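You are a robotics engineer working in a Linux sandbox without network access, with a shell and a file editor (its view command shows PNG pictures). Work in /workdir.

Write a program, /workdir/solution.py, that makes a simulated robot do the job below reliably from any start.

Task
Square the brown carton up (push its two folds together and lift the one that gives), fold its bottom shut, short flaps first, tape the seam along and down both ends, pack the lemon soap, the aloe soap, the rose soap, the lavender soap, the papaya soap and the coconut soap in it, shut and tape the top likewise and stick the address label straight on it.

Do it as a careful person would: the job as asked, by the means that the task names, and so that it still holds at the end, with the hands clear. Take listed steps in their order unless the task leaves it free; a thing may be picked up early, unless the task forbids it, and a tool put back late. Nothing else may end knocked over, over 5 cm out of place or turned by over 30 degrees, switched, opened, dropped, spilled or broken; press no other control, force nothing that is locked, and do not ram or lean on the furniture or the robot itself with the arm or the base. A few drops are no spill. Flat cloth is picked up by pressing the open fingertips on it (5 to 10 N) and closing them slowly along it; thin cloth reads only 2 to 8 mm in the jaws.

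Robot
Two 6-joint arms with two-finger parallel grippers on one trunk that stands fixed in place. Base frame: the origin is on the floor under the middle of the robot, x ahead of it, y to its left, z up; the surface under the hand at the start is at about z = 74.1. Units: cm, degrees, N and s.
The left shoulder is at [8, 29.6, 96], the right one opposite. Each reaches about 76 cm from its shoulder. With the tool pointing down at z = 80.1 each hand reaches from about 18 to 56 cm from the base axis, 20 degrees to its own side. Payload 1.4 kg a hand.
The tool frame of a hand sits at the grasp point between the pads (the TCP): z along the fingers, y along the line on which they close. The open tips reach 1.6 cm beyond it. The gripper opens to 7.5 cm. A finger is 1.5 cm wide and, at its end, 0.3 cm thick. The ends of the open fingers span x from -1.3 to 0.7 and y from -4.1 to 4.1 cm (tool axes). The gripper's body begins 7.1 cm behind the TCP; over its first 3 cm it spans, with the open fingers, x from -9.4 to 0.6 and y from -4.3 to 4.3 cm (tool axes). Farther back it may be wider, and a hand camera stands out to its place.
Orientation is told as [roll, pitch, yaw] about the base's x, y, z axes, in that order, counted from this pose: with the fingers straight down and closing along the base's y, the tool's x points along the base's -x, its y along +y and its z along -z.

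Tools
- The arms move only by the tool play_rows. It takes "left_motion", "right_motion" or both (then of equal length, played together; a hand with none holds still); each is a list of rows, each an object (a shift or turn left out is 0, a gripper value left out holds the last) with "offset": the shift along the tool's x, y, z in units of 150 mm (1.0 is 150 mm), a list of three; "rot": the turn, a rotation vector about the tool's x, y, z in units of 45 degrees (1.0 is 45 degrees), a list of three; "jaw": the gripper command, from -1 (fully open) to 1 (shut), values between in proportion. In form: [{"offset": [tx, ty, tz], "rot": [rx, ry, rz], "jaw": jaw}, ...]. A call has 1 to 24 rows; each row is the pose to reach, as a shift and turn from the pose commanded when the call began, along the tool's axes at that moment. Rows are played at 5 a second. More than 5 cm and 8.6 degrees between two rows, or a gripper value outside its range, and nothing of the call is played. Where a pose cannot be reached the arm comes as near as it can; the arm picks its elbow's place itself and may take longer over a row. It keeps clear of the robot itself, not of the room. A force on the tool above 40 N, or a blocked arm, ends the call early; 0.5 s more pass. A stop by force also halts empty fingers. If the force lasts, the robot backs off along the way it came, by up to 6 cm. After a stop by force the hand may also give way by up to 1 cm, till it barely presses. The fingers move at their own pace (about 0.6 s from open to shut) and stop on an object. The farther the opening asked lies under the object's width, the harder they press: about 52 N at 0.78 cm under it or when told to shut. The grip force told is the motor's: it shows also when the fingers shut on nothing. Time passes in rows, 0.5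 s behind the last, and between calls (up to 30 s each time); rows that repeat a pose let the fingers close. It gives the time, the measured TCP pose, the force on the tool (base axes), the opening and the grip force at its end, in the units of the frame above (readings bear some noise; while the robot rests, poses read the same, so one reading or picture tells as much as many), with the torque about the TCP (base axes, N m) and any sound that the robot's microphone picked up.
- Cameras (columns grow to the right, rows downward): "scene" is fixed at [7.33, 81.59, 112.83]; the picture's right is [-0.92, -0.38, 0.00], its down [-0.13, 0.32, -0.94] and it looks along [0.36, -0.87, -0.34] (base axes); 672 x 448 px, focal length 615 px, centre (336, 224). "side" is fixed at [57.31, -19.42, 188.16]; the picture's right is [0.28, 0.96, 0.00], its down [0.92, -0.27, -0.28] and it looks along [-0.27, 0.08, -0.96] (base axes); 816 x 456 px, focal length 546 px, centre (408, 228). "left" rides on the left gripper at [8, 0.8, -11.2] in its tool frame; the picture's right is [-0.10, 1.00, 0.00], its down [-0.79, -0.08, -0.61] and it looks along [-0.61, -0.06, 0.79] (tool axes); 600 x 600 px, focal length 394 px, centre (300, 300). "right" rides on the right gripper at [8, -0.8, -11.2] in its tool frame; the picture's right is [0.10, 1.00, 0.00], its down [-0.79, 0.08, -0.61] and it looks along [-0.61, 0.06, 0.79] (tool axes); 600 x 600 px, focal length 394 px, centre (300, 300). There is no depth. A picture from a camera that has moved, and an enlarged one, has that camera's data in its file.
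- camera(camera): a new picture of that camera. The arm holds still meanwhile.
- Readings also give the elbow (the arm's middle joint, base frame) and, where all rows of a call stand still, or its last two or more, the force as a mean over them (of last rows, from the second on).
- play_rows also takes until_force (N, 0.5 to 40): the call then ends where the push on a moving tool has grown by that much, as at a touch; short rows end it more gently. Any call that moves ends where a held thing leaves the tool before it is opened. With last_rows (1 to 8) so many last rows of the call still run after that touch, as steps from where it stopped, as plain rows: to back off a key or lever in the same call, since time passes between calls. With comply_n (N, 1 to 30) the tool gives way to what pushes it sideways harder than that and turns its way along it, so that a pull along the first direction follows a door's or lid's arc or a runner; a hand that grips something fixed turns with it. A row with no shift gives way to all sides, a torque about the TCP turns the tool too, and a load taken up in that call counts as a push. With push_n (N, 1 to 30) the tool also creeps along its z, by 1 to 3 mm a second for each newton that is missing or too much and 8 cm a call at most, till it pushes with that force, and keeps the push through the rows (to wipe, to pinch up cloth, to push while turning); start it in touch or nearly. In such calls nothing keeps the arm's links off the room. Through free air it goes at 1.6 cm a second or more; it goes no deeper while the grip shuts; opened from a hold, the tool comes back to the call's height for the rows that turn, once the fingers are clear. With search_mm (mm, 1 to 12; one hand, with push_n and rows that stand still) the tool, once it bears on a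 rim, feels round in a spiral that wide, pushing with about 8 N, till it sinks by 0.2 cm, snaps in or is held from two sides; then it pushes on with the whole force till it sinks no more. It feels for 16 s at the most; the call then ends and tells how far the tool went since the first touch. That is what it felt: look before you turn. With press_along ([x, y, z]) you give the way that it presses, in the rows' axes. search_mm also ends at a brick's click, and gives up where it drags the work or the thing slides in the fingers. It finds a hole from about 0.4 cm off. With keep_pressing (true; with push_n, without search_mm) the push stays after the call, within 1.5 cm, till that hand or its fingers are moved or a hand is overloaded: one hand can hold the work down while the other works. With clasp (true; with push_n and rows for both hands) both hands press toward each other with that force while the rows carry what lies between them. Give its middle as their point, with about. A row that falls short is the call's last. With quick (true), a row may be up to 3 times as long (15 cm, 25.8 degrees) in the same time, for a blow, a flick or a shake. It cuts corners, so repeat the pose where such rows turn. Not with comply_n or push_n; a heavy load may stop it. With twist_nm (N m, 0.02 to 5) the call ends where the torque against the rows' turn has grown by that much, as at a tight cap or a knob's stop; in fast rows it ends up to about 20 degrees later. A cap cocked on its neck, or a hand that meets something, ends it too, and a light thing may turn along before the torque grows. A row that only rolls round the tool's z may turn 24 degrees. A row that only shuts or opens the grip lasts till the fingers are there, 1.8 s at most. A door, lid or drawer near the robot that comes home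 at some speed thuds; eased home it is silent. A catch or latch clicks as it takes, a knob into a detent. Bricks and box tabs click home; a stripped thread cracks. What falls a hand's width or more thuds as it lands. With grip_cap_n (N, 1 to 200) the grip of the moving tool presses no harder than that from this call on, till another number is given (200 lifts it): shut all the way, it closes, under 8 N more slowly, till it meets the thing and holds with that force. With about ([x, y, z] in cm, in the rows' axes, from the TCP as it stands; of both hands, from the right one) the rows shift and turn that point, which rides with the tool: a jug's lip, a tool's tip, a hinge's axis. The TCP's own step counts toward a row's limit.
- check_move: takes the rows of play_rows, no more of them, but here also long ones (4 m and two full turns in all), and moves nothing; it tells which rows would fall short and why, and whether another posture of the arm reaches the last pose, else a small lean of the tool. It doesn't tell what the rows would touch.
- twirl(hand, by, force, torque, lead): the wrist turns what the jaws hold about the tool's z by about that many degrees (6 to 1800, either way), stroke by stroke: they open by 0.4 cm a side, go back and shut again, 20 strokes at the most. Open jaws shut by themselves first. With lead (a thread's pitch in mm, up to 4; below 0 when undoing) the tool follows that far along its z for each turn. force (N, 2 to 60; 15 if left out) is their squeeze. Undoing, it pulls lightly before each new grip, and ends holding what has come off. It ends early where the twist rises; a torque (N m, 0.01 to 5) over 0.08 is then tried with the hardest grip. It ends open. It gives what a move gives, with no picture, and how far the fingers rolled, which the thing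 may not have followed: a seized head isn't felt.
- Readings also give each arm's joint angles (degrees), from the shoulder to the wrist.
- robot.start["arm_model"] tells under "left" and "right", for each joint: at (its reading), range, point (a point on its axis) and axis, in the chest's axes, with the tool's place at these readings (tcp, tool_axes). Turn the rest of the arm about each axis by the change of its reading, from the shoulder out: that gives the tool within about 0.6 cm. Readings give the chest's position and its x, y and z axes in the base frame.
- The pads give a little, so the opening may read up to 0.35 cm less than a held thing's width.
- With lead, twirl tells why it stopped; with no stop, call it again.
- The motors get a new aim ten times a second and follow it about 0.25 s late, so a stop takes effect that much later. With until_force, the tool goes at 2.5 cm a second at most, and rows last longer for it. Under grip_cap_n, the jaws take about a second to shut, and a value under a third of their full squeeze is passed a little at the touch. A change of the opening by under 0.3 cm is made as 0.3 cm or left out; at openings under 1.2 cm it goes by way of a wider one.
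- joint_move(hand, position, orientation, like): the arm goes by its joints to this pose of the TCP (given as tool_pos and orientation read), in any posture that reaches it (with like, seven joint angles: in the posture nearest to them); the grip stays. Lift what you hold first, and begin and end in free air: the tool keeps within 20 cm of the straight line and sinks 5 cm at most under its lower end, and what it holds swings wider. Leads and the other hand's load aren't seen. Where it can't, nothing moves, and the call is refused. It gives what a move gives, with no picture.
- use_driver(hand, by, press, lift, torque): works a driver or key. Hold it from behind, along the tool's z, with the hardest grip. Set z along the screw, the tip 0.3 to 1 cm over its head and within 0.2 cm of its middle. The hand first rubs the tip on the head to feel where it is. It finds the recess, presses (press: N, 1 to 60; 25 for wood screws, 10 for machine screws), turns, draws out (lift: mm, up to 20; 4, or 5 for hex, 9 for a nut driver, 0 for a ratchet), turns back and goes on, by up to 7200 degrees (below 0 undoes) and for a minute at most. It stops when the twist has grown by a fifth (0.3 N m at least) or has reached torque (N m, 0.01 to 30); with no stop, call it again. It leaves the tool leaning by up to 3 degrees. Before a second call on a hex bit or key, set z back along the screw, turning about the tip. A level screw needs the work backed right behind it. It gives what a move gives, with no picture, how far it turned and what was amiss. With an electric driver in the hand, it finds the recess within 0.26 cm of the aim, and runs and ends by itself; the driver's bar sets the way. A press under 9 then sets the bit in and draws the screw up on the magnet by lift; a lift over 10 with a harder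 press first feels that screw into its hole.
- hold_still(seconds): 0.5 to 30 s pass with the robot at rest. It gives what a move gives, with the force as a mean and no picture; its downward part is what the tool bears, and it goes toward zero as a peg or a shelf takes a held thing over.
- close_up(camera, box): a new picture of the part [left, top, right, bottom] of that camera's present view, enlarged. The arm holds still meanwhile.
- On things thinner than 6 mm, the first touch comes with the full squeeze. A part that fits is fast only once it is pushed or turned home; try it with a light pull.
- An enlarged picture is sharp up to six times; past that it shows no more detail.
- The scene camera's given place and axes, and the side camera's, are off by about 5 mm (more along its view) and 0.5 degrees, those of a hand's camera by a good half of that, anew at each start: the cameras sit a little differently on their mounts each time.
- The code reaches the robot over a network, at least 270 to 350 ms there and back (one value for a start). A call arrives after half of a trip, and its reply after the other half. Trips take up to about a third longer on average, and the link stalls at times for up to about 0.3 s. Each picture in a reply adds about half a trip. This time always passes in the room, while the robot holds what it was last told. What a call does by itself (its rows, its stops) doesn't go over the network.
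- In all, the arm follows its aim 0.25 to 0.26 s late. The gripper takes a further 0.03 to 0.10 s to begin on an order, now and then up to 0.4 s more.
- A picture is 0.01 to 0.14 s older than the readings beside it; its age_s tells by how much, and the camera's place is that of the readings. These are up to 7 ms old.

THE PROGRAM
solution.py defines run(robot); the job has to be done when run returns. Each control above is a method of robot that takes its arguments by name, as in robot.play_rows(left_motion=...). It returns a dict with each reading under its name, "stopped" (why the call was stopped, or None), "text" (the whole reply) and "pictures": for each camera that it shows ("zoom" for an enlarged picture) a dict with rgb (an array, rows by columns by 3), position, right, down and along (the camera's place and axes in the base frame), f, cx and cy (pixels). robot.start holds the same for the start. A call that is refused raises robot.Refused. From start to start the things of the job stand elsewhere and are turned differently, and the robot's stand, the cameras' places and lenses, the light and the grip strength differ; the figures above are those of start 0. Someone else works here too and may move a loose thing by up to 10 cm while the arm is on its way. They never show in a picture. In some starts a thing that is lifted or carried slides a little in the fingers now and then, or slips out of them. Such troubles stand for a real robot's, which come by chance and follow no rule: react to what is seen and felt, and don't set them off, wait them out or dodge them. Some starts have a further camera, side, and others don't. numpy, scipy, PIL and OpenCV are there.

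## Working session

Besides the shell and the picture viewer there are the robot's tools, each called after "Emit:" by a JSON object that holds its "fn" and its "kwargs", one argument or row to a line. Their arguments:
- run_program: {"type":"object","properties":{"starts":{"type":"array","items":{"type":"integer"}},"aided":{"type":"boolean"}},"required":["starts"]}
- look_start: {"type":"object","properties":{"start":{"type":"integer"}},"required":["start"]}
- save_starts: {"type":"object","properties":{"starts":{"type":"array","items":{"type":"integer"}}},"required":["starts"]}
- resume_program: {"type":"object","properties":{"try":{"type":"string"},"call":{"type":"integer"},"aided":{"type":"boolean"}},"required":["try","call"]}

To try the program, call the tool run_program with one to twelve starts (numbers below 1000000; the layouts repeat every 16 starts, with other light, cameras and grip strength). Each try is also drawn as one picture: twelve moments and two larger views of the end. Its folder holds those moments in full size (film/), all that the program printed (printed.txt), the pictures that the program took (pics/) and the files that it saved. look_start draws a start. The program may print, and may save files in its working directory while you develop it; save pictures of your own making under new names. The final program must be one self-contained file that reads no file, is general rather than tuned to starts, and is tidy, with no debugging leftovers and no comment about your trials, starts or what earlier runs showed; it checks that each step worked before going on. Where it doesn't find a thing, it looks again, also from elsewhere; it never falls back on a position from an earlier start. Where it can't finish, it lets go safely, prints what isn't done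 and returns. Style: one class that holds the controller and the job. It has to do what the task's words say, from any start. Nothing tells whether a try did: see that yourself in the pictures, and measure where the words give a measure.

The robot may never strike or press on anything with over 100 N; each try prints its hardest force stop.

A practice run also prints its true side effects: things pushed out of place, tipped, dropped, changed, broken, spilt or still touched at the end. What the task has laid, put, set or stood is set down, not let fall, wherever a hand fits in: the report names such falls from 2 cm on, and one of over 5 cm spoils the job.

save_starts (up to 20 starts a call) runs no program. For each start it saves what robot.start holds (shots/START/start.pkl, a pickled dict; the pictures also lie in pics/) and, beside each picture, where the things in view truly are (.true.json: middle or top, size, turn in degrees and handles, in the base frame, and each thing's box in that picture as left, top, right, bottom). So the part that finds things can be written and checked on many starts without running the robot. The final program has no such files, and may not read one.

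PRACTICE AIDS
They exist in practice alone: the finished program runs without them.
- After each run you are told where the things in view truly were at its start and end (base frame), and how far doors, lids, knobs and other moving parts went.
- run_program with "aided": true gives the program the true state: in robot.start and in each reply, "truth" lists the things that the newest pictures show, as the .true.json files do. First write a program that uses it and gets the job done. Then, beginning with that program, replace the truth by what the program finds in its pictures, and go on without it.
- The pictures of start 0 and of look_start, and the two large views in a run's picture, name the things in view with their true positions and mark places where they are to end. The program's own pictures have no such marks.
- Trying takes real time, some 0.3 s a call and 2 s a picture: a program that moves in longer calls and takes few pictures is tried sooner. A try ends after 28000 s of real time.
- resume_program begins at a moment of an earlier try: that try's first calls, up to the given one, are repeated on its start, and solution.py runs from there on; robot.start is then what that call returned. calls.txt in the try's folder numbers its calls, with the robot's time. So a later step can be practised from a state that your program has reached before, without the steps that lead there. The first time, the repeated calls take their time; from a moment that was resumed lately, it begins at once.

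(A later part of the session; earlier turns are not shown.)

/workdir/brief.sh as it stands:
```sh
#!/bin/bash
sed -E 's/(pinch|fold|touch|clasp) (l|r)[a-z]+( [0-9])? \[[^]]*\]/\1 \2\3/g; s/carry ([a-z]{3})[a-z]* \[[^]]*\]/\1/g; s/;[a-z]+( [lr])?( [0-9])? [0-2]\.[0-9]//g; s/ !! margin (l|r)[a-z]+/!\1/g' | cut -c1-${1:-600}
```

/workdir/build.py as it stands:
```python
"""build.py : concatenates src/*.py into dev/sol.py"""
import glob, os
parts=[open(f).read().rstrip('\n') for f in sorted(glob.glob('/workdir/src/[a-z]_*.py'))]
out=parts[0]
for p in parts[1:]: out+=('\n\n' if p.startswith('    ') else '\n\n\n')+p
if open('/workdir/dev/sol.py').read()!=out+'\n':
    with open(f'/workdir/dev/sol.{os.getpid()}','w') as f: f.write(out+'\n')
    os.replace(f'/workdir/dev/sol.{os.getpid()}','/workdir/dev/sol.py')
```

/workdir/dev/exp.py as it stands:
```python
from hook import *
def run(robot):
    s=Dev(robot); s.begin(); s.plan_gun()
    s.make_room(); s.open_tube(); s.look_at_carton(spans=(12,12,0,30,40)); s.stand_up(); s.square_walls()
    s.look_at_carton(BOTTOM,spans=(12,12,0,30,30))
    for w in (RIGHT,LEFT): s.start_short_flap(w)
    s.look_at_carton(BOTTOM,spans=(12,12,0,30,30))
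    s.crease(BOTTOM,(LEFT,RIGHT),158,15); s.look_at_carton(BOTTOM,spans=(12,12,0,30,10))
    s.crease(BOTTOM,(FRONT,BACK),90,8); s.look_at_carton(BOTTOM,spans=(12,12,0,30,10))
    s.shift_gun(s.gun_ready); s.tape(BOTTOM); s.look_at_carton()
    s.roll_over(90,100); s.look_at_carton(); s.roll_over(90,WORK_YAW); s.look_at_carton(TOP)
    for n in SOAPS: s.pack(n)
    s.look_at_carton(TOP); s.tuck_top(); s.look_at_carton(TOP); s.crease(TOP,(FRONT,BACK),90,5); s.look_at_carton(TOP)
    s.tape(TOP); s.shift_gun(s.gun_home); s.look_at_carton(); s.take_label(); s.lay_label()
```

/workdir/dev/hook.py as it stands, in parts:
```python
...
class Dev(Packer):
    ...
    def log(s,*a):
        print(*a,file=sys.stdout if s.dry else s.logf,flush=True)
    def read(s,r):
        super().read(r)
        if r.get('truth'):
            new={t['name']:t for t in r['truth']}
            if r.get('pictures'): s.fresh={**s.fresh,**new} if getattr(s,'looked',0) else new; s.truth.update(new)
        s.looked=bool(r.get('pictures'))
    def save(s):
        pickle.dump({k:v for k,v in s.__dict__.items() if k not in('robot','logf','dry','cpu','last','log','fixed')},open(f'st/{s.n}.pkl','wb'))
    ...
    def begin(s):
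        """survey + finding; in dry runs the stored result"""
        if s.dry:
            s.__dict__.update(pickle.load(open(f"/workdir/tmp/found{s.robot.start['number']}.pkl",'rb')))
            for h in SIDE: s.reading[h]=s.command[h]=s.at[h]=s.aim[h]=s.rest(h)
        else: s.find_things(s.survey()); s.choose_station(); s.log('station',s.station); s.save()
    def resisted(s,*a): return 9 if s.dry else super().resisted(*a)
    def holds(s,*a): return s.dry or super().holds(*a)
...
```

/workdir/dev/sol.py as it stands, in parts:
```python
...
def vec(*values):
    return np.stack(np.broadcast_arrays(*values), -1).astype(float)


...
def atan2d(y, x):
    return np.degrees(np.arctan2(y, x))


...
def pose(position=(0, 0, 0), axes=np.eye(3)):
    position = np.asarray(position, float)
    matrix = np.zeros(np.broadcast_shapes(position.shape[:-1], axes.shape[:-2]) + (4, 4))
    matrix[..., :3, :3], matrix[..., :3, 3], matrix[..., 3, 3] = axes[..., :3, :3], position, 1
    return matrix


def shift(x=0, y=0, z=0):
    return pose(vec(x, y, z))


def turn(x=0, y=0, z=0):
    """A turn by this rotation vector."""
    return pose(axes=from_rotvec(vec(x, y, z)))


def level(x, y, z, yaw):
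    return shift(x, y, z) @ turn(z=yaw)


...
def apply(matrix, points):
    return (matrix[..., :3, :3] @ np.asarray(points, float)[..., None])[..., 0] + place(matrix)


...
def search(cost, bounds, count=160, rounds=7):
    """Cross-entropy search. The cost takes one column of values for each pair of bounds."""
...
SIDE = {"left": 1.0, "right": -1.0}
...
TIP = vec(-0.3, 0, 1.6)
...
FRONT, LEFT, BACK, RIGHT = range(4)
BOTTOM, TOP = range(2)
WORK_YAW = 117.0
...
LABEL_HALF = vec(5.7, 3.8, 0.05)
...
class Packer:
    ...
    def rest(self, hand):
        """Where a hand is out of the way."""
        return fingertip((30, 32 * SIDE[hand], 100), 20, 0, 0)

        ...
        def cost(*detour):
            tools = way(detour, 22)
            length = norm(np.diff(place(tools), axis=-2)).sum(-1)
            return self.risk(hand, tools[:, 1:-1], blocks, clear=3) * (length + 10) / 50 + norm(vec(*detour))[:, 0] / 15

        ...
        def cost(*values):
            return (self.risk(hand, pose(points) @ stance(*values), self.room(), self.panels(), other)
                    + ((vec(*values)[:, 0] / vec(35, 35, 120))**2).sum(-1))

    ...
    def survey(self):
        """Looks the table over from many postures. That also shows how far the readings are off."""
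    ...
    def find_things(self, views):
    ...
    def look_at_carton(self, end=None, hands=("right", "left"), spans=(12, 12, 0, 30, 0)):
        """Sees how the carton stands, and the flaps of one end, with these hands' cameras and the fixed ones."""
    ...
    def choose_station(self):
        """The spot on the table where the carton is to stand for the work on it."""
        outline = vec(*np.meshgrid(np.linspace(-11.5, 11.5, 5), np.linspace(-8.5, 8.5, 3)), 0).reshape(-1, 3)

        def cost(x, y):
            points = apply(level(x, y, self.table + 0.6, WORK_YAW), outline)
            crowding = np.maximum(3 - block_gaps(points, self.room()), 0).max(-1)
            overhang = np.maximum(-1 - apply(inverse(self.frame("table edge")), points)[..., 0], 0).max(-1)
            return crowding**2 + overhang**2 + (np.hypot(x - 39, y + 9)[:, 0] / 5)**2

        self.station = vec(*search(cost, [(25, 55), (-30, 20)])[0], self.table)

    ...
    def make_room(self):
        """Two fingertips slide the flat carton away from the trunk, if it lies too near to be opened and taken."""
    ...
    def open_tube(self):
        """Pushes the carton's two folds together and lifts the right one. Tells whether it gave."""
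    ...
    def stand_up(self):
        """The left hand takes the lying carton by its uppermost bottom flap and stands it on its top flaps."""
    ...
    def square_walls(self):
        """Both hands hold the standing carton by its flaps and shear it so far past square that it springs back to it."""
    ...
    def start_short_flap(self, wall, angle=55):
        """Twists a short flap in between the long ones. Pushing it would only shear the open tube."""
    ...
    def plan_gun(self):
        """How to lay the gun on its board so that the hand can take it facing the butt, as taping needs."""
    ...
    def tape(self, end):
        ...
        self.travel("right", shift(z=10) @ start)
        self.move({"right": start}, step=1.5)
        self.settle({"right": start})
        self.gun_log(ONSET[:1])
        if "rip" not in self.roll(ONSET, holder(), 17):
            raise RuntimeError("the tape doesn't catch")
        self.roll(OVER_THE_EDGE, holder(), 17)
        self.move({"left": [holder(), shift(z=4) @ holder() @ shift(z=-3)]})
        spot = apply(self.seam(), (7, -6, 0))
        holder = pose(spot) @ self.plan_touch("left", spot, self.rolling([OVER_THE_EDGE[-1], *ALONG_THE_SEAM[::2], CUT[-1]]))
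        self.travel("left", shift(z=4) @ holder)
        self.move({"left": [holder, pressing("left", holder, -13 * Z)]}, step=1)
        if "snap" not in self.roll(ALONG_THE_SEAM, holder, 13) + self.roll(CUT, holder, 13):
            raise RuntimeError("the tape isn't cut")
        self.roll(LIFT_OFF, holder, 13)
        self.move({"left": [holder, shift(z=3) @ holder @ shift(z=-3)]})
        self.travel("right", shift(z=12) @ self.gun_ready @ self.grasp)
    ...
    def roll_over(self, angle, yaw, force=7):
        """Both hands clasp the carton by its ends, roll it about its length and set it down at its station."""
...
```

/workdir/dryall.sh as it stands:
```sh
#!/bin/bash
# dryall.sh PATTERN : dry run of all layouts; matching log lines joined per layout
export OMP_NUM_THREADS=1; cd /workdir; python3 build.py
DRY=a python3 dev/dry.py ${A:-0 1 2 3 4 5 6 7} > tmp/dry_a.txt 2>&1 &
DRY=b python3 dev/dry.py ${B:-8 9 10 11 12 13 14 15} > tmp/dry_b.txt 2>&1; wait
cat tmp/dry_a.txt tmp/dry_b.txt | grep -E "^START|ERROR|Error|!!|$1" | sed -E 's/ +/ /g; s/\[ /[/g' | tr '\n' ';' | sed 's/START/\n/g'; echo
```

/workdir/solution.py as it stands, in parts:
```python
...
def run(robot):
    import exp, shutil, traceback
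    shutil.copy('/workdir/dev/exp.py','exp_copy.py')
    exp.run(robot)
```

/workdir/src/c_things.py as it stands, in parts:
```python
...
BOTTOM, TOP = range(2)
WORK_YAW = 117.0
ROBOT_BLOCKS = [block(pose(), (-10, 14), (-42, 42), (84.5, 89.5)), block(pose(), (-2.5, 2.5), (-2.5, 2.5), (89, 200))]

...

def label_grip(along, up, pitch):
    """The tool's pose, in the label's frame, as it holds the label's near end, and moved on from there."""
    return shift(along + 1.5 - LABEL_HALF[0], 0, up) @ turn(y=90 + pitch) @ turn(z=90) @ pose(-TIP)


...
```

View /workdir/tmp/m.png

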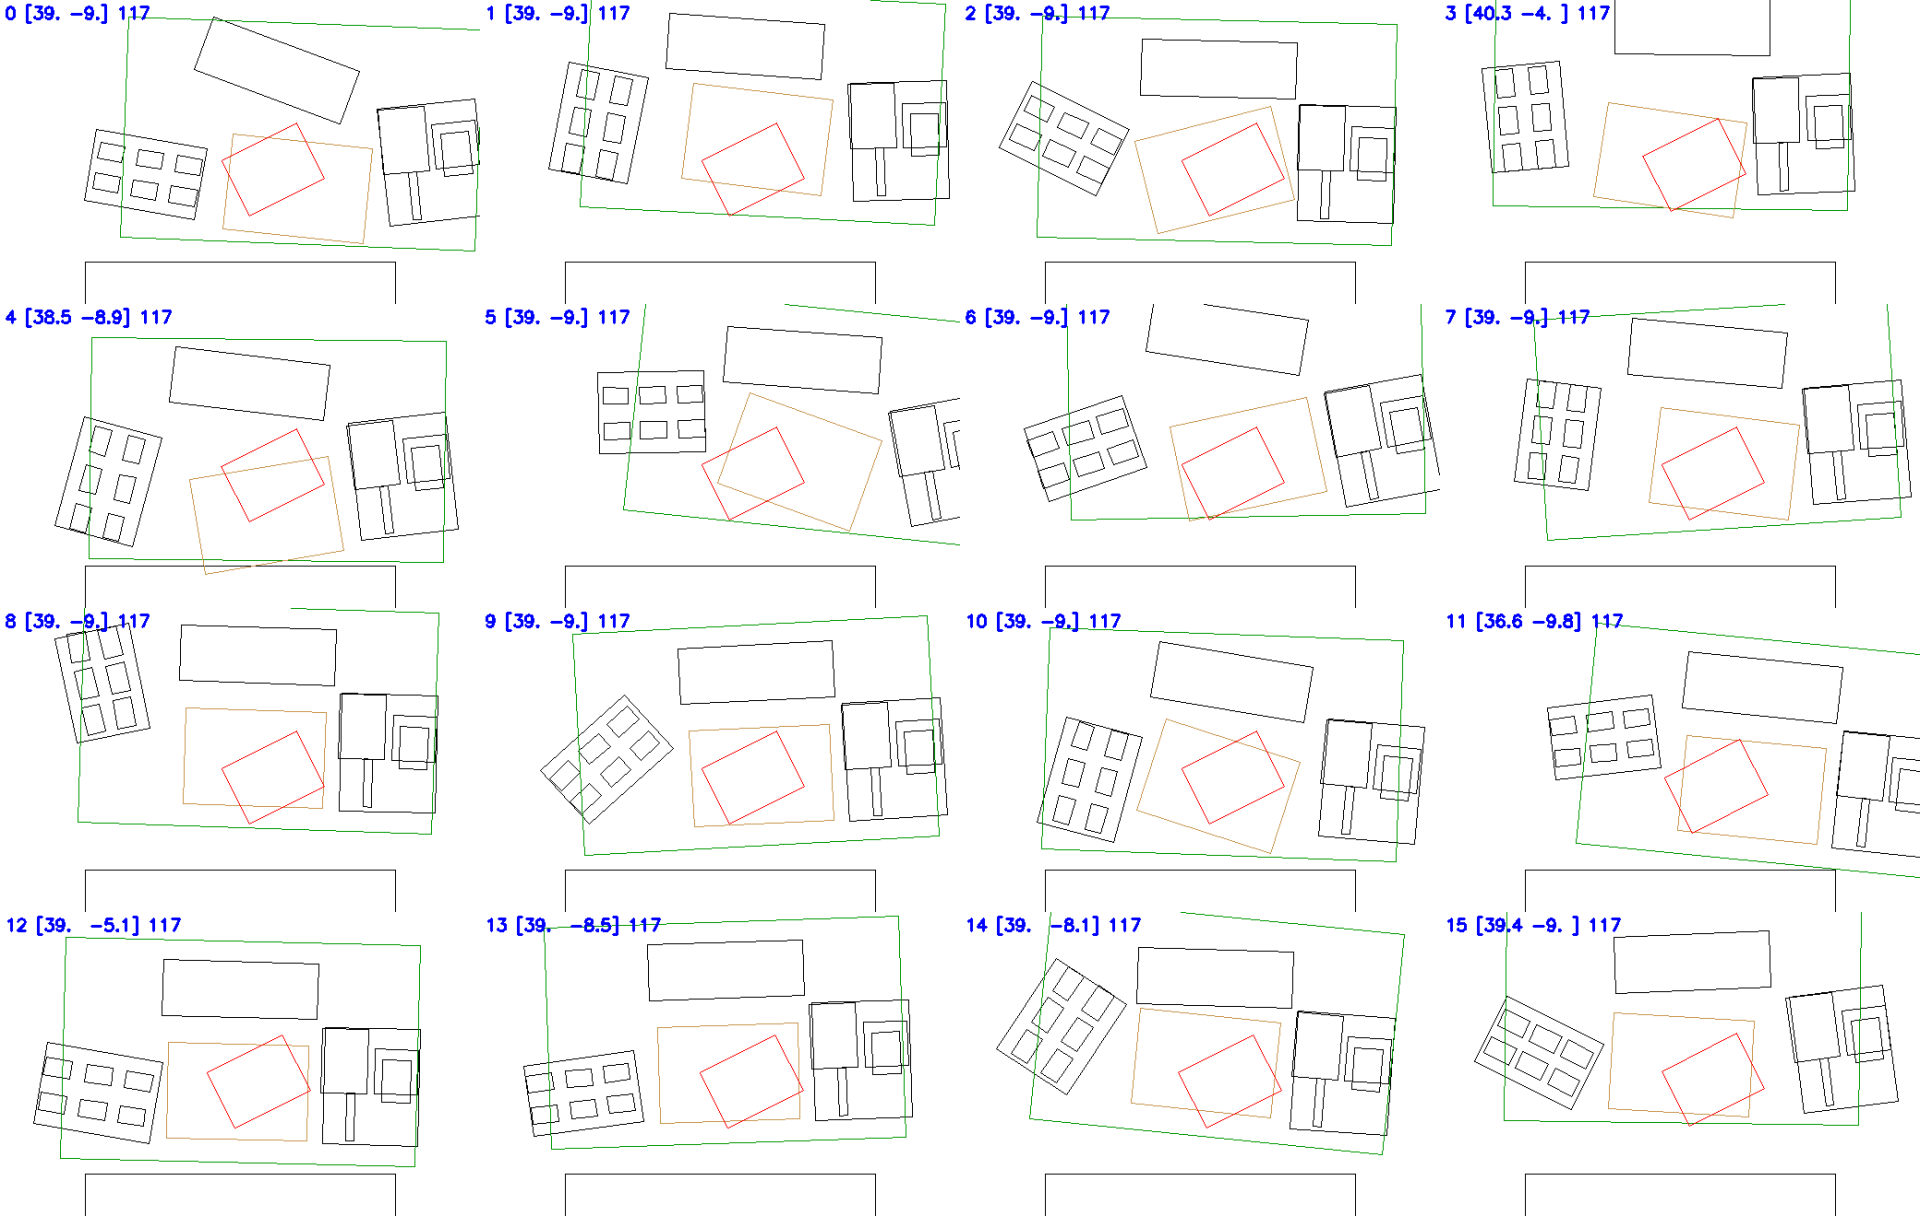

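```bash
cd /workdir && cat > ed.py <<'E'
"""tiny edit helper: from ed import sub ; sub('g','old','new')"""
import glob
def sub(f,old,new,count=1):
    p=f if '/' in f else glob.glob(f'/workdir/src/{f}_*.py')[0]; s=open(p).read()
    assert s.count(old)>=1,('missing',f,old[:60])
    assert count==0 or s.count(old)==count,('count',s.count(old),old[:60])
    open(p,'w').write(s.replace(old,new))
E
python3 - <<'E'
from ed import sub
sub('c',"WORK_YAW = 117.0\n","")
sub('g','''"""The spot on the table where the carton is to stand for the work on it."""''','''"""Where the carton is to stand for the work on it. For taping, its seam has to point ahead of the left shoulder."""''')
sub('g',"        def cost(x, y):\n            points = apply(level(x, y, self.table + 0.6, WORK_YAW), outline)","        def yaw(x, y):\n            return atan2d(26 - y, 21 - x)\n\n        def cost(x, y):\n            points = apply(level(x, y, self.table + 0.6, yaw(x, y)), outline)")
sub('g',"        self.station = vec(*search(cost, [(25, 55), (-30, 20)])[0], self.table)","        spot = search(cost, [(25, 55), (-30, 20)])[0]\n        self.station, self.work_yaw = vec(*spot, self.table), yaw(*spot)")
sub('g',"WORK_YAW","self.work_yaw",0); sub('i',"WORK_YAW","self.work_yaw",0)
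sub('i',"(7, -6, 0)","(9, -6.5, 0)")
sub('c','''def label_grip(along, up, pitch):
    """The tool's pose, in the label's frame, as it holds the label's near end, and moved on from there."""
    return shift(along + 1.5 - LABEL_HALF[0], 0, up) @ turn(y=90 + pitch) @ turn(z=90) @ pose(-TIP)''','''def label_grip(along, up, pitch):
    """The tool's pose, in the label's frame, as it holds the label's near end, and moved on from there."""
    return shift(along + 1.5 - LABEL_HALF[0], 0, up) @ turn(y=90 + pitch) @ turn(z=90) @ turn(y=-15) @ pose(-TIP)''')
sub('dev/hook.py',"            for h in SIDE: s.reading[h]=s.command[h]=s.at[h]=s.aim[h]=s.rest(h)\n        else: s.find_things(s.survey()); s.choose_station(); s.log('station',s.station); s.save()","            for h in SIDE: s.reading[h]=s.command[h]=s.at[h]=s.aim[h]=s.rest(h)\n        else: s.find_things(s.survey())\n        s.choose_station(); s.log('station',s.station,round(s.work_yaw)); s.save()")
sub('dev/exp.py',"s.roll_over(90,WORK_YAW); s.look_at_carton(TOP)","s.roll_over(90,95); s.look_at_carton(TOP); s.roll_over(0,s.work_yaw); s.look_at_carton(TOP)")
E
time ./dryall.sh '^(pinch|fold|touch|clasp|carry|label|gun|stand|arc|room)' | ./brief.sh 700
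```

```text
 0;gun [-0.6 -1.6 24.7 14.4] 0.1;room [33.7 38.7 -13.1 -11.4];arc left 2 0.4;arc right 10 0.0;stand [3.2 38.4 0.4 31.5] 2.2;touch l 4.2;ros 3.5;lav 3.5;!l -1.4 [47.2 53.8 36.6 89.4 84.4 31.6];label 20 1.0;touch l 76.0;!r 0.7 [-8.5 43.6 68.8 87.3 41.3 -37.7];
 1;gun [-1.3 -3.7 37. 15.9] 0.2;room [47.2 47.2 -9. -8. ];arc left 10 0.0;arc right 10 0.0;stand [1.8 38.6 0.1 11.8] 0.7;touch l 4.3;lem 3.3;alo 3.6;ros 3.7;lav 3.4;pap 3.2;coc 5.4;!l -5.1 [48.7 56.5 28.9 93.1 85.5 12. ];label 20 1.0;touch l 76.0;!r -1.0 [-8.6 43.4 67.4 89. 41.3 -37.8];
 2;gun [-4.4 -13.9 49.6 14.4] 2.3;room [38.8 42.7 -4. -1.4];arc left 10 0.0;arc right 10 0.0;stand [1.1 39.4 0.6 20.5] 1.1;touch l 4.4;clasp r 39.2;!r 0.8 [3.8 56.4 55.4 87.2 52.5 -8. ];clasp r 22.4;lem 3.3;alo 3.3;ros 3.2;lav 3.7;coc 6.0;!l 0.3 [48.9 51.5 37.7 87.7 86.9 16.3];label 38 1.9;touch l 76.0;!r -1.2 [-8.5 43.3 67.2 89.2 41.3 -37.7];
 3;gun [-4.4 -14. 49.4 18.6] 1.5;room [41.5 45. 3.9 -5.8];arc left 10 0.0;arc right 10 0.0;stand [1.7 32.9 0.5 30.7] 1.9;!r 1.1 [30.7 35.7 51.9 86.9 92.3 -4. ];touch l 6.6;clasp r 44.1;!r 1.7 [9.8 63. 44.8 86.3 50.3 -1.3];clasp r 4.4;lem 3.3;alo 3.7;ros 3.8;lav 3.7;touch l 4.8;label 23 1.3;touch l 76.0;!r -7.5 [0.2 56.8 44.9 95.5 40.6 -34.6];
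 4;gun [-2. -4.5 24.3 14.1] 0.2;room [27.7 39.7 -2.8 -6.8];arc left 10 0.0;arc right 10 0.0;stand [1.4 42.5 0.5 27.9] 1.8;touch l 5.4;clasp r 36.5;!r 0.9 [4. 55.8 56.7 87.1 52.9 -7.6];clasp r 4.7;lem 3.0;alo 3.0;ros 3.4;lav 3.3;pap 5.9;!l -3.1 [49.3 54.3 32.7 91.1 85.8 3. ];touch l 3.2;label 20 1.0;touch l 76.0;!r 0.9 [-8.8 41. 71.2 87.1 41.1 -37.1];
 5;gun [0.1 -1.1 20. 15.2] 0.0;room [42.1 44.9 -18.4 -7.2];arc left 10 0.0;arc right 10 0.0;stand [1.8 48.2 1. 13.6] 1.0;touch l 4.3;lem 3.7;ros 4.2;lav 3.4;pap 5.0;coc 3.0;!l -6.8 [48.5 58.3 26.6 94.8 84.5 17.2];label 20 1.0;touch l 76.0;!r -0.3 [-8.6 43.4 68. 88.3 41.3 -37.8];
 6;gun [-0.5 -2.1 27.8 14.6] 0.1;room [42.9 45. -9. -8. ];arc left 10 0.0;arc right 10 0.0;stand [0.9 40.4 0.5 16.2] 0.9;touch l 4.4;lem 3.2;alo 3.7;ros 3.8;lav 3.8;pap 3.2;coc 5.2;fold r 3 3.3;label 20 1.0;touch l 76.0;!r -1.2 [-8.5 43.2 67.3 89.2 41.3 -37.7];
 7;gun [-0.7 -3.3 35.3 16. ] 0.1;room [41.6 45. -9. -8.1];arc left 10 0.0;arc right 10 0.0;stand [1.4 47.7 0.1 26.2] 1.8;touch l 3.9;lem 3.0;ros 3.5;lav 3.6;pap 3.0;!l -2.7 [49.4 56.7 31.7 90.7 86.9 7.9];label 20 1.0;touch l 76.0;
 8;gun [-4.6 -11. 44.7 16.9] 0.8;room [44.3 45.1 -3.1 -6.5];arc left 10 0.0;arc right 10 0.0;stand [0.9 43.2 0.1 19.9] 1.2;touch l 3.7;clasp r 30.6;clasp r 5.2;lem 3.6;alo 3.9;ros 5.2;lav 5.4;pap 72.1;pap 66.2;!l -2.8 [-8.2 81.2 13.8 42.3 100.3 -8.7];!l -0.5 [-8.2 78.5 22.5 36.3 100.3 -8.7];!l -2.8 [-8.2 81.2 13.8 42.3 100.3 -8.7];coc 14.0;!l -2.1 [49.7 56.7 32.6 90.1 83.7 -12.8];label 24 1.3;touch l 76.0;
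 9;gun [-0.8 -3.2 34.9 14.3] 0.1;room [39.5 43.1 -9.9 0.6];arc left 10 0.0;arc right 10 0.0;stand [1.1 39.6 0.2 24.2] 1.4;touch l 3.8;clasp r 9.8;alo 3.1;ros 3.3;lav 3.6;!l -3.8 [49. 58.1 29.8 91.8 86.9 10. ];label 20 1.0;touch l 76.0;
 10;gun [-1.3 -4.8 36.8 14.8] 0.2;room [36.7 41.4 -5.7 -9.6];arc left 10 0.0;arc right 10 0.0;stand [1.7 40.5 0.2 28.7] 1.8;touch l 4.3;clasp r 38.7;clasp r 3.7;lem 3.7;alo 8.4;ros 3.3;lav 3.2;fold r 3 3.2;!l -2.8 [46.9 54.5 34.1 90.8 83.6 27.8];label 28 1.5;touch l 76.0;!r -0.4 [-8.5 43.5 67.9 88.4 41.3 -37.8];
 11;gun [-0.5 -1.6 25.7 15. ] 0.1;room [35.7 40.3 -17.1 -6. ];arc left 20 0.5;arc right 10 0.0;stand [1.9 45.1 0.2 27.9] 1.9;touch l 3.0;lem 3.8;alo 4.1;ros 3.4;lav 3.3;pap 3.9;coc 4.1;!l -7.3 [51. 60.1 21.9 95.3 89.6 38.4];label 20 1.0;touch l 76.0;!r -2.0 [-12.9 42.2 69.9 90. 42.1 -40.9];
 12;gun [-7. -14. 36.9 15.6] 7.4;room [36.2 40.9 -0.4 -0.9];arc left 10 0.2;arc right 10 0.1;stand [1.4 33.6 0.2 27.9] 1.6;touch l 12.0;clasp r 21.7;!r -21.6 [-7.8 60. 74.4 101.5 7.2 -139.6];ERROR the right arm can't reach that far;
 13;gun [-3.8 -14. 54.3 19.5] 1.3;room [41.2 44.5 -1.6 -1.1];arc left 10 0.0;arc right 10 0.0;stand [0.6 39.1 0. 24.4] 1.5;touch l 4.8;clasp r 34.8;!r 0.9 [4.3 57.8 54.7 87.1 52.2 -7.4];clasp r 5.0;ros 3.2;lav 3.3;label 27 1.4;touch l 76.0;!r 0.6 [-7.8 43.4 68.4 87.4 41.1 -37.1];
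 14;gun [-5.3 -13.9 46.3 14.5] 2.7;room [44. 44. -1.7 -1.6];arc left 10 0.0;arc right 10 0.0;stand [1.3 36.7 0.6 19.8] 1.0;touch l 5.5;clasp r 38.7;!r 1.0 [4.8 57.2 54.6 87. 52. -6.8];clasp r 18.0;lem 4.0;alo 3.9;ros 4.9;lav 4.5;pap 5.8;coc 6.6;!l -1.2 [48.8 51.2 38.7 89.2 91.5 34. ];touch l 3.4;label 40 2.0;touch l 76.0;!r -0.1 [-7.2 43.5 67.3 88.1 41. -36.6];
 15;gun [-0.7 -3.9 36.9 14.6] 0.2;room [43.5 44.8 -5.5 -7. ];arc left 10 0.0;arc right 10 0.0;stand [1.2 38.6 0.8 18.7] 1.0;touch l 3.8;clasp r 10.4;lem 3.4;alo 3.7;ros 3.9;lav 3.8;pap 3.6;coc 5.3;!l -10.1 [48.1 60.4 20.3 98.1 88.9 27.8];ERROR the left arm can't reach that far;
real	5m14.472s
user	8m52.056s
sys	1m5.518s
```

```bash
cd /workdir && cp dev/exp.py dev/exp_full.py && cat > dev/exp.py <<'E'
from hook import *
def run(robot):
    s=Dev(robot); s.begin(); s.plan_gun()
    s.make_room(); s.open_tube(); s.look_at_carton(spans=(12,12,0,30,40)); s.stand_up(); s.square_walls()
    s.look_at_carton(BOTTOM,spans=(12,12,0,30,30))
    for w in (RIGHT,LEFT): s.start_short_flap(w)
    s.look_at_carton(BOTTOM,spans=(12,12,0,30,30))
E
```

```text
(no output)
```

Emit:
{"fn": "run_program", "kwargs": {
  "starts": [25,20,21],
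  "aided": true
}}

```text
start 25: the program ran to its end; ended at 382 s after 169 calls; force stops 0; side effects: none; picture: runs/058_start25/film.png
truly, at the start (base frame, cm): brown carton middle [39.3, -3.3, 74.2], turned -87.0 degrees; lemon soap middle [47.9, 20.5, 76.7], turned 42.0 degrees; brown carton inside top [34.9, -3.5, 82.4], turned -87.0 degrees; aloe soap middle [54.1, 26.2, 76.7], turned 42.0 degrees; rose soap middle [40.7, 28.4, 76.7], turned 42.0 degrees; lavender soap middle [46.9, 34.0, 76.7], turned 42.0 degrees; papaya soap middle [33.5, 36.3, 76.7], turned 42.0 degrees; coconut soap middle [39.7, 41.9, 76.7], turned 42.0 degrees; address label middle [46.0, -53.9, 82.6], turned -87.0 degrees; brown carton left bottom flap middle [30.4, -0.7, 74.9], turned to 0.0 degrees (shut 90.0, open 0.0); brown carton front bottom flap middle [30.2, -3.7, 74.2], turned to 0.0 degrees (shut 90.0, open 0.0); brown carton left wall middle [39.2, -0.2, 74.9], turned to 2.0 degrees (shut 90.0, open 0.0); brown carton back bottom flap middle [31.1, -19.7, 75.2], turned to 0.0 degrees (shut 90.0, open 0.0); soap board middle [44.2, 30.8, 74.6], turned 42.0 degrees; brown carton back wall middle [40.2, -19.2, 75.2], turned to 178.0 degrees (shut 90.0, open 0.0); brown carton left top flap middle [47.9, 0.2, 74.9], turned to 0.0 degrees (shut 90.0, open 0.0)
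truly, at the end (base frame, cm): brown carton middle [32.3, -13.0, 87.2], turned -61.0 degrees; lemon soap middle [47.9, 20.5, 76.7], turned 42.0 degrees; brown carton inside top [39.4, -9.1, 91.6], turned -61.0 degrees; aloe soap middle [54.1, 26.2, 76.7], turned 42.0 degrees; rose soap middle [40.7, 28.4, 76.7], turned 42.0 degrees; lavender soap middle [46.9, 34.0, 76.7], turned 42.0 degrees; papaya soap middle [33.5, 36.3, 76.7], turned 42.0 degrees; coconut soap middle [39.7, 41.9, 76.7], turned 42.0 degrees; address label middle [46.0, -53.9, 82.6], turned -87.0 degrees; brown carton left bottom flap middle [35.0, -1.0, 95.5], turned to 27.6 degrees (shut 90.0, open 0.0); brown carton front bottom flap middle [32.3, -13.0, 96.3], turned to 0.1 degrees (shut 90.0, open 0.0); brown carton right bottom flap middle [44.0, -17.2, 95.5], turned to 27.9 degrees (shut 90.0, open 0.0); brown carton left wall middle [34.1, 0.7, 87.2], turned to 89.3 degrees (shut 90.0, open 0.0); brown carton back bottom flap middle [46.8, -5.2, 96.3], turned to -1.0 degrees (shut 90.0, open 0.0); brown carton right wall middle [44.9, -18.9, 87.2], turned to 89.3 degrees (shut 90.0, open 0.0); brown carton back wall middle [46.7, -5.2, 87.2], turned to 90.7 degrees (shut 90.0, open 0.0)
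truly, parts that move: brown carton left bottom flap turns from 90 (shut) to 0 (open) degrees: 0 at the start, -1.4 to 51.8 on the way, 27.6 at the end; brown carton front bottom flap turns from 90 (shut) to 0 (open) degrees: 0 at the start, 0 to 0.1 on the way, 0.1 at the end; brown carton left wall turns from 90 (shut) to 0 (open) degrees: 2 at the start, 2 to 135 on the way, 89.3 at the end; brown carton back bottom flap turns from 90 (shut) to 0 (open) degrees: 0 at the start, -12.6 to 3.7 on the way, -1 at the end; brown carton back wall turns from 90 (shut) to 0 (open) degrees: 178 at the start, 45 to 178 on the way, 90.7 at the end; brown carton left top flap turns from 90 (shut) to 0 (open) degrees: 0 at the start, -0.6 to 0 on the way, -0.6 at the end; brown carton right bottom flap turns from 90 (shut) to 0 (open) degrees: -0 at the start, -1.1 to 52.3 on the way, 27.9 at the end; brown carton front top flap turns from 90 (shut) to 0 (open) degrees: 0 at the start, 0 to 1.2 on the way, 1.2 at the end

start 20: the program ran to its end; ended at 391 s after 169 calls; force stops 0; side effects: none; picture: runs/058_start20/film.png
truly, at the start (base frame, cm): brown carton middle [26.9, 0.6, 75.4], turned -80.0 degrees; lemon soap middle [45.7, 28.5, 77.9], turned 75.0 degrees; brown carton inside top [22.5, -0.2, 83.6], turned -80.0 degrees; aloe soap middle [48.0, 37.5, 77.9], turned 75.0 degrees; rose soap middle [35.2, 31.2, 77.9], turned 75.0 degrees; lavender soap middle [37.6, 40.3, 77.9], turned 75.0 degrees; papaya soap middle [24.8, 34.0, 77.9], turned 75.0 degrees; coconut soap middle [27.2, 43.0, 77.9], turned 75.0 degrees; address label middle [41.1, -50.8, 83.8], turned -84.0 degrees; brown carton left wall middle [26.4, 3.5, 76.1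], turned to 2.0 degrees (shut 90.0, open 0.0); brown carton left top flap middle [35.0, 5.0, 76.1], turned to 0.0 degrees (shut 90.0, open 0.0); soap board middle [37.0, 35.6, 75.8], turned 75.0 degrees; brown carton left bottom flap middle [17.8, 2.1, 76.1], turned to 0.0 degrees (shut 90.0, open 0.0); brown carton front top flap middle [35.9, 2.1, 75.4], turned to 0.0 degrees (shut 90.0, open 0.0); brown carton front bottom flap middle [17.9, -1.0, 75.4], turned to 0.0 degrees (shut 90.0, open 0.0); brown carton back wall middle [29.6, -15.2, 76.3], turned to 178.0 degrees (shut 90.0, open 0.0)
truly, at the end (base frame, cm): brown carton middle [31.4, -12.7, 88.4], turned -62.0 degrees; lemon soap middle [45.7, 28.5, 77.9], turned 75.0 degrees; brown carton inside top [38.6, -8.8, 92.8], turned -62.0 degrees; aloe soap middle [48.0, 37.5, 77.9], turned 75.0 degrees; rose soap middle [35.2, 31.2, 77.9], turned 75.0 degrees; lavender soap middle [37.6, 40.3, 77.9], turned 75.0 degrees; papaya soap middle [24.8, 34.0, 77.9], turned 75.0 degrees; coconut soap middle [27.2, 43.0, 77.9], turned 75.0 degrees; address label middle [41.1, -50.8, 83.8], turned -84.0 degrees; brown carton front bottom flap middle [31.4, -12.7, 97.5], turned to 0.1 degrees (shut 90.0, open 0.0); brown carton left bottom flap middle [34.3, -0.7, 96.6], turned to 27.5 degrees (shut 90.0, open 0.0); brown carton right bottom flap middle [43.0, -17.1, 96.6], turned to 27.6 degrees (shut 90.0, open 0.0); brown carton left wall middle [33.4, 1.0, 88.4], turned to 89.5 degrees (shut 90.0, open 0.0); brown carton back bottom flap middle [46.2, -4.9, 97.5], turned to -5.0 degrees (shut 90.0, open 0.0); brown carton right wall middle [43.9, -18.8, 88.4], turned to 89.5 degrees (shut 90.0, open 0.0); brown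 carton back wall middle [45.9, -5.1, 88.4], turned to 90.5 degrees (shut 90.0, open 0.0)
truly, parts that move: brown carton left wall turns from 90 (shut) to 0 (open) degrees: 2 at the start, 2 to 135 on the way, 89.5 at the end; brown carton left top flap turns from 90 (shut) to 0 (open) degrees: 0 at the start, -0.9 to 0 on the way, -0.9 at the end; brown carton left bottom flap turns from 90 (shut) to 0 (open) degrees: 0 at the start, -0.7 to 51.7 on the way, 27.5 at the end; brown carton front top flap turns from 90 (shut) to 0 (open) degrees: 0 at the start, 0 to 0.8 on the way, 0.8 at the end; brown carton front bottom flap turns from 90 (shut) to 0 (open) degrees: 0 at the start, 0 to 0.1 on the way, 0.1 at the end; brown carton back wall turns from 90 (shut) to 0 (open) degrees: 178 at the start, 45 to 178 on the way, 90.5 at the end; brown carton back top flap turns from 90 (shut) to 0 (open) degrees: 0 at the start, 0 to 0 on the way, 0 at the end; brown carton right top flap turns from 90 (shut) to 0 (open) degrees: -0 at the start, -0 to 1 on the way, 1 at the end

start 21: the program crashed; ended at 206 s after 96 calls; force stops 0; side effects: none; picture: runs/058_start21/film.png
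truly, at the start (base frame, cm): brown carton middle [44.4, -14.1, 75.0], turned -109.0 degrees; lemon soap middle [59.7, 28.3, 77.4], turned -178.0 degrees; brown carton inside top [40.2, -12.6, 83.2], turned -109.0 degrees; aloe soap middle [50.2, 28.0, 77.4], turned -178.0 degrees; rose soap middle [60.0, 18.2, 77.4], turned -178.0 degrees; lavender soap middle [50.5, 17.9, 77.4], turned -178.0 degrees; papaya soap middle [60.3, 8.2, 77.4], turned -178.0 degrees; coconut soap middle [50.8, 7.9, 77.4], turned -178.0 degrees; address label middle [45.0, -67.9, 83.4], turned -80.0 degrees; brown carton front bottom flap middle [35.8, -11.0, 75.0], turned to 0.0 degrees (shut 90.0, open 0.0); brown carton left bottom flap middle [37.2, -8.3, 75.7], turned to 0.0 degrees (shut 90.0, open 0.0); brown carton back bottom flap middle [30.5, -26.1, 75.9], turned to 0.0 degrees (shut 90.0, open 0.0); brown carton left wall middle [45.4, -11.2, 75.7], turned to 2.0 degrees (shut 90.0, open 0.0); brown carton right bottom flap middle [29.8, -29.1, 75.3], turned to -0.0 degrees (shut 90.0, open 0.0); brown carton back wall middle [39.1, -29.2, 75.9], turned to 178.0 degrees (shut 90.0, open 0.0); brown carton right wall middle [38.1, -32.0, 75.3], turned to 2.0 degrees (shut 90.0, open 0.0)
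truly, at the end (base frame, cm): brown carton middle [42.8, -21.2, 75.0], turned -114.0 degrees; lemon soap middle [59.7, 28.3, 77.4], turned -178.0 degrees; brown carton inside top [38.7, -19.4, 83.2], turned -114.0 degrees; aloe soap middle [50.2, 28.0, 77.4], turned -178.0 degrees; rose soap middle [60.0, 18.2, 77.4], turned -178.0 degrees; lavender soap middle [50.5, 17.9, 77.4], turned -178.0 degrees; papaya soap middle [60.3, 8.2, 77.4], turned -178.0 degrees; coconut soap middle [50.8, 7.9, 77.4], turned -178.0 degrees; address label middle [45.0, -67.9, 83.4], turned -80.0 degrees; brown carton back bottom flap middle [29.7, -28.4, 86.0], turned to 1.6 degrees (shut 90.0, open 0.0); brown carton back wall middle [38.1, -32.0, 86.1], turned to 137.8 degrees (shut 90.0, open 0.0); brown carton right bottom flap middle [28.0, -33.3, 80.4], turned to -0.6 degrees (shut 90.0, open 0.0); brown carton left bottom flap middle [36.9, -12.9, 80.7], turned to 0.0 degrees (shut 90.0, open 0.0); brown carton front bottom flap middle [34.4, -17.5, 75.1], turned to 1.3 degrees (shut 90.0, open 0.0); brown carton right wall middle [36.0, -36.8, 80.4], turned to 42.2 degrees (shut 90.0, open 0.0); brown carton left wall middle [44.9, -16.4, 80.7], turned to 42.2 degrees (shut 90.0, open 0.0)
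truly, parts that move: brown carton front bottom flap turns from 90 (shut) to 0 (open) degrees: 0 at the start, 0 to 2.1 on the way, 1.3 at the end; brown carton left bottom flap turns from 90 (shut) to 0 (open) degrees: 0 at the start, 0 to 0 on the way, 0 at the end; brown carton back bottom flap turns from 90 (shut) to 0 (open) degrees: 0 at the start, 0 to 4.5 on the way, 1.6 at the end; brown carton left wall turns from 90 (shut) to 0 (open) degrees: 2 at the start, 2 to 118 on the way, 42.2 at the end; brown carton right bottom flap turns from 90 (shut) to 0 (open) degrees: -0 at the start, -0.6 to -0 on the way, -0.6 at the end; brown carton back wall turns from 90 (shut) to 0 (open) degrees: 178 at the start, 62 to 178 on the way, 137.8 at the end; brown carton right wall turns from 90 (shut) to 0 (open) degrees: 2 at the start, 2 to 118 on the way, 42.2 at the end; brown carton left top flap turns from 90 (shut) to 0 (open) degrees: 0 at the start, 0 to 0 on the way, 0 at the end
Traceback (most recent call last):
  File "solution.py", line 5, in run
    exp.run(robot)
    ~~~~~~~^^^^^^^
  File "/workdir/dev/exp.py", line 4, in run
    s.make_room(); s.open_tube(); s.look_at_carton(spans=(12,12,0,30,40)); s.stand_up(); s.square_walls()
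                                                                           ~~~~~~~~~~^^
  File "/workdir/dev/sol.py", line 1211, in stand_up
    raise RuntimeError("the fingers missed the flap")
RuntimeError: the fingers missed the flap
```

```bash
cd /workdir; for d in runs/058*; do echo $d; grep -vE "travel<|SEEK" $d/log.txt | grep -E "FIT|shot|gave|gauge|^[a-z]" | cut -c1-170; done; grep -E "stand_up" runs/058_start21/log.txt | cut -c1-200
```

```text
runs/058_start20
gauge [-0.   0.3  0.3]
#61 FIT q0.85 C[28.2 -7.  76.1] u100 z[ 0.  57.3  0. ] sh2 bot[0 0 0 0] top[0 0 0 0] err[0. 0. 0.] 0.2 sh0 f[]
station [38.8 -9.  75.5] 117
gun [-2.1 -5.  24.3 15.1] 0.2
room [28.2 40.  -3.4 -6.4]
touch left [0. 0. 0.] 0.0
touch right [0. 0. 0.] 0.0
#72 FIT q0.88 C[38.1 -4.  76.1] u83 z[ 0.  57.3  0. ] sh2 bot[0 0 0 0] top[0 0 0 0] err[-0.1 -0.1  0. ] 0.2 sh0 f[]
arc left 10 0.0
arc right 10 0.0
#78 FIT q0.86 C[38.1 -4.1 76.1] u83 z[ 0.  57.3  0. ] sh2 bot[0 0 0 0] top[0 0 0 0] err[-0.1 -0.1 -0. ] 0.2 sh0 f[]
#84 shot scene pop: C[39.5 -2.8 77.9] u86 z[ 0.1 57.3 -0. ] sh17 bot[? 0 ? -0] top[? 0 ? -0] 
gave 4.8425024208923695 7.332971938744444
#87 shot scene held: C[38.5 -4.8 83.9] u79 z[ 2.4 57.2 -3.1] sh118 bot[? 0 ? -0] top[? 0 ? -0] 
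#96 FIT q0.88 C[ 36.9 -12.5  83.1] u82 z[ 0.  57.3  0. ] sh64 bot[0 0 0 0] top[0 0 0 0] err[-0.1 -0.1  0. ] 0.3 sh-0 f[]
stand [ 2.3 38.5  0.4 31. ] 2.1
#102 FIT q0.88 C[ 36.9 -12.5  83.1] u82 z[ 0.  57.3  0. ] sh64 bot[0 0 0 0] top[0 0 0 0] err[-0.1 -0.1 -0. ] 0.2 sh-0 f[]
#105 shot scene grip: C[ 36.5 -10.5  83.2] u81 z[  0.   55.9 -12.7] sh41 bot[0 0 -17 -0] top[? ? ? ?] 
#108 shot scene stands: C[38.8 -9.5 88.4] u117 z[ -0.3  -0.2 -57.3] sh65 bot[0 0 -5 -0] top[? ? ? ?] 
#112 FIT q0.87 C[38.8 -9.3 88.6] u116 z[  0.    0.  -57.3] sh64 bot[0 -0 -7 0] top[0 0 0 0] err[-0.1 -0.  -0.1] 0.6 sh-1 f[ 0. -0. -1.  0.]
pinch right 3 [ -1.4 -18.7  -0.5] 0.3
#116 FIT q0.88 C[38.7 -9.3 88.6] u116 z[  0.    0.  -57.3] sh64 bot[0 -0 -7 0] top[0 0 0 0] err[-0.1 -0.  -0.1] 0.4 sh-1 f[]
#122 shot side sheared: C[38.5 -9.  88.5] u120 z[ -0.5   1.3 -57.3] sh135 bot[0 0 -2 -1] top[? ? ? ?] 
#135 FIT q0.85 C[38.7 -8.7 88.6] u118 z[  0.    0.  -57.3] sh89 bot[-1 -1 -6 -3] top[0 0 0 0] err[-0.1  0.  -0.1] 0.2 sh-0 f[-1. -1. -1. -2.]
pinch right 3 [ -2.7 -17.9  -0.4] 1.1
#141 FIT q0.83 C[38.7 -8.7 88.6] u118 z[  0.    0.  -57.3] sh89 bot[-1 -1 -6 -3] top[0 0 0 0] err[-0.   0.  -0.1] 0.2 sh-0 f[]
pinch right 1 [ 2.3 19.8  0.7] 2.4
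#154 FIT q0.77 C[38.6 -8.5 88.6] u118 z[  0.    0.  -57.3] sh89 bot[-1 -1 -6 30] top[0 0 0 0] err[-0.  -0.1 -0. ] 0.1 sh-0 f[]
#169 FIT q0.81 C[38.6 -8.6 88.6] u118 z[  0.    0.  -57.3] sh90 bot[1 28 -6 27] top[0 0 0 0] err[-0.1 -0.  -0. ] 0.4 sh0 f[ 1.  0. -1. -0.]
runs/058_start21
gauge [-0.1  0.1 -0.2]
#61 FIT q0.90 C[ 41.6 -21.5  75.3] u70 z[ 0.  57.3  0. ] sh2 bot[0 0 0 0] top[0 0 0 0] err[0. 0. 0.] 0.2 sh0 f[]
station [39.  -9.  74.6] 117
gun [-0.2 -0.9 20.  15. ] 0.0
room [ 41.6  44.6 -18.5  -6.8]
arc left 10 0.0
arc right 10 0.0
#67 FIT q0.84 C[ 41.5 -21.6  75.3] u70 z[ 0.  57.3  0. ] sh2 bot[0 0 0 0] top[0 0 0 0] err[-0.1 -0.1 -0. ] 0.3 sh0 f[]
#73 shot scene pop: C[ 42.2 -21.2  77.1] u71 z[ 0.1 57.3 -0. ] sh14 bot[? 0 ? -0] top[? 0 ? -0] 
gave 6.003546200373228 5.847962538774471
#76 shot scene held: C[ 43.7 -16.4  83.5] u68 z[ 0.8 57.2 -3.8] sh118 bot[? 0 ? -0] top[? 0 ? -0] 
#85 FIT q0.86 C[ 40.2 -24.3  82.2] u69 z[ 0.  57.3  0. ] sh64 bot[0 0 0 0] top[0 0 0 0] err[ 0.  -0.1 -0. ] 0.6 sh-0 f[]
stand [ 1.7 51.5  0.6 12.6] 1.0
#92 FIT q0.77 C[ 39.9 -24.4  82.2] u68 z[ 0.  57.3  0. ] sh64 bot[0 0 0 0] top[0 0 0 0] err[ 0.  -0.1 -0.1] 2.1 sh2 f[]
#96 shot scene grip: C[ 40.4 -26.6  80.5] u66 z[ 0.  57.3 -0.1] sh42 bot[1 0 2 -1] top[? ? ? ?] 
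runs/058_start25
gauge [-0.4  0.  -0.4]
#61 FIT q0.89 C[ 39.4 -11.2  74.3] u93 z[ 0.  57.3  0. ] sh2 bot[0 0 0 0] top[0 0 0 0] err[0. 0. 0.] 0.2 sh0 f[]
station [39.  -9.  73.7] 117
gun [-0.8 -3.5 34.2 14.7] 0.1
room [39.4 43.1 -9.8  1.1]
touch left [0. 0. 0.] 0.0
touch right [0. 0. 0.] 0.0
#72 FIT q0.86 C[ 41.7 -10.7  74.3] u90 z[ 0.  57.3  0. ] sh2 bot[0 0 0 0] top[0 0 0 0] err[-0.1 -0.1  0. ] 0.0 sh0 f[]
arc left 10 0.0
arc right 10 0.0
#78 FIT q0.85 C[ 41.6 -10.7  74.3] u90 z[ 0.  57.3  0. ] sh2 bot[0 0 0 0] top[0 0 0 0] err[-0.1 -0.   0. ] 0.1 sh0 f[]
#84 shot scene pop: C[ 42.5 -10.   76.2] u91 z[ 0.1 57.3 -0.1] sh13 bot[? 0 ? -0] top[? ? ? -0] 
gave 6.068510436205946 6.445741016643182
#87 shot scene held: C[42.5 -7.3 82.7] u88 z[ 3.2 57.2 -2.1] sh119 bot[? 0 ? -0] top[? 0 ? -0] 
#96 FIT q0.82 C[ 41.7 -15.5  81.3] u89 z[ 0.  57.3  0. ] sh65 bot[0 0 0 0] top[0 0 0 0] err[ 0.1 -0.   0. ] 0.6 sh-0 f[]
stand [ 1.1 38.3  0.1 23.9] 1.4
#103 FIT q0.81 C[ 41.7 -15.4  81.3] u89 z[ 0.  57.3  0. ] sh65 bot[0 0 0 0] top[0 0 0 0] err[0.  0.1 0. ] 0.4 sh-0 f[]
#106 shot scene grip: C[ 41.5 -13.2  81.7] u88 z[ 0.3 56.4 -9.8] sh43 bot[0 0 -13 -0] top[? ? ? ?] 
#109 shot scene stands: C[39.5 -9.  87.3] u116 z[ -0.7  -0.3 -57.3] sh64 bot[0 0 -1 -0] top[? ? ? ?] 
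#113 FIT q0.76 C[39.1 -8.9 86.8] u117 z[  0.    0.  -57.3] sh63 bot[3 -5 -5 1] top[0 0 0 0] err[-0.1  0.  -0.1] 0.7 sh-1 f[ 3. -5. -5.  1.]
pinch right 3 [ -3.5 -14.9  -0.4] 0.2
#117 FIT q0.77 C[39.1 -9.  86.8] u117 z[  0.    0.  -57.3] sh63 bot[3 -5 -5 1] top[0 0 0 0] err[-0.  -0.  -0.1] 1.0 sh-1 f[]
#122 shot side sheared: C[38.8 -8.9 87.3] u120 z[ -0.1   0.6 -57.3] sh135 bot[0 -0 2 -0] top[? ? ? ?] 
#135 FIT q0.77 C[39.  -9.1 86.8] u118 z[  0.    0.  -57.3] sh91 bot[2 -1 -4 -0] top[0 0 0 0] err[ 0.1 -0.1 -0. ] 0.2 sh1 f[ 2. -1. -3.  1.]
pinch right 3 [ -2.6 -14.7  -0.9] 0.8
#141 FIT q0.72 C[38.9 -9.1 86.8] u118 z[  0.    0.  -57.3] sh91 bot[2 -1 -4 -0] top[0 0 0 0] err[-0. -0. -0.] 0.2 sh1 f[]
pinch right 1 [ 2.8 16.3  0.5] 1.8
#154 FIT q0.78 C[38.8 -8.7 86.8] u118 z[  0.    0.  -57.3] sh91 bot[2 -1 -4 30] top[0 0 0 0] err[ 0.   0.1 -0. ] 0.4 sh1 f[]
#169 FIT q0.78 C[39.1 -9.1 86.8] u119 z[  0.    0.  -57.3] sh90 bot[1 28 -4 27] top[0 0 0 0] err[-0.  0. -0.] 0.3 sh0 f[ 1.  0. -3. -1.]
#87 t187 travel<stand_up |R [28.8 -32. 100.8] e[-0.3 0. -0.6] F[1 0 -1] w0.0 
#89 t196 travel<stand_up |L [27.9 -17.4 92.4] e[0.2 -0.6 2.1] F[0 -2 2] w6.0 
#93 t201 stand_up<run |L [29.2 -21.9 90.3] e[-0.1 0. 0.7] F[1 1 2] w6.0 
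#94 t203 settle<stand_up |L [29.2 -22.1 89.8] e[-0. -0.1 0.9] F[0 2 1] w6.0 
#95 t205 stand_up<run |L [29.3 -22. 90.3] e[-0.1 -0. -0.5] F[0 -1 -1] w0.0 
```

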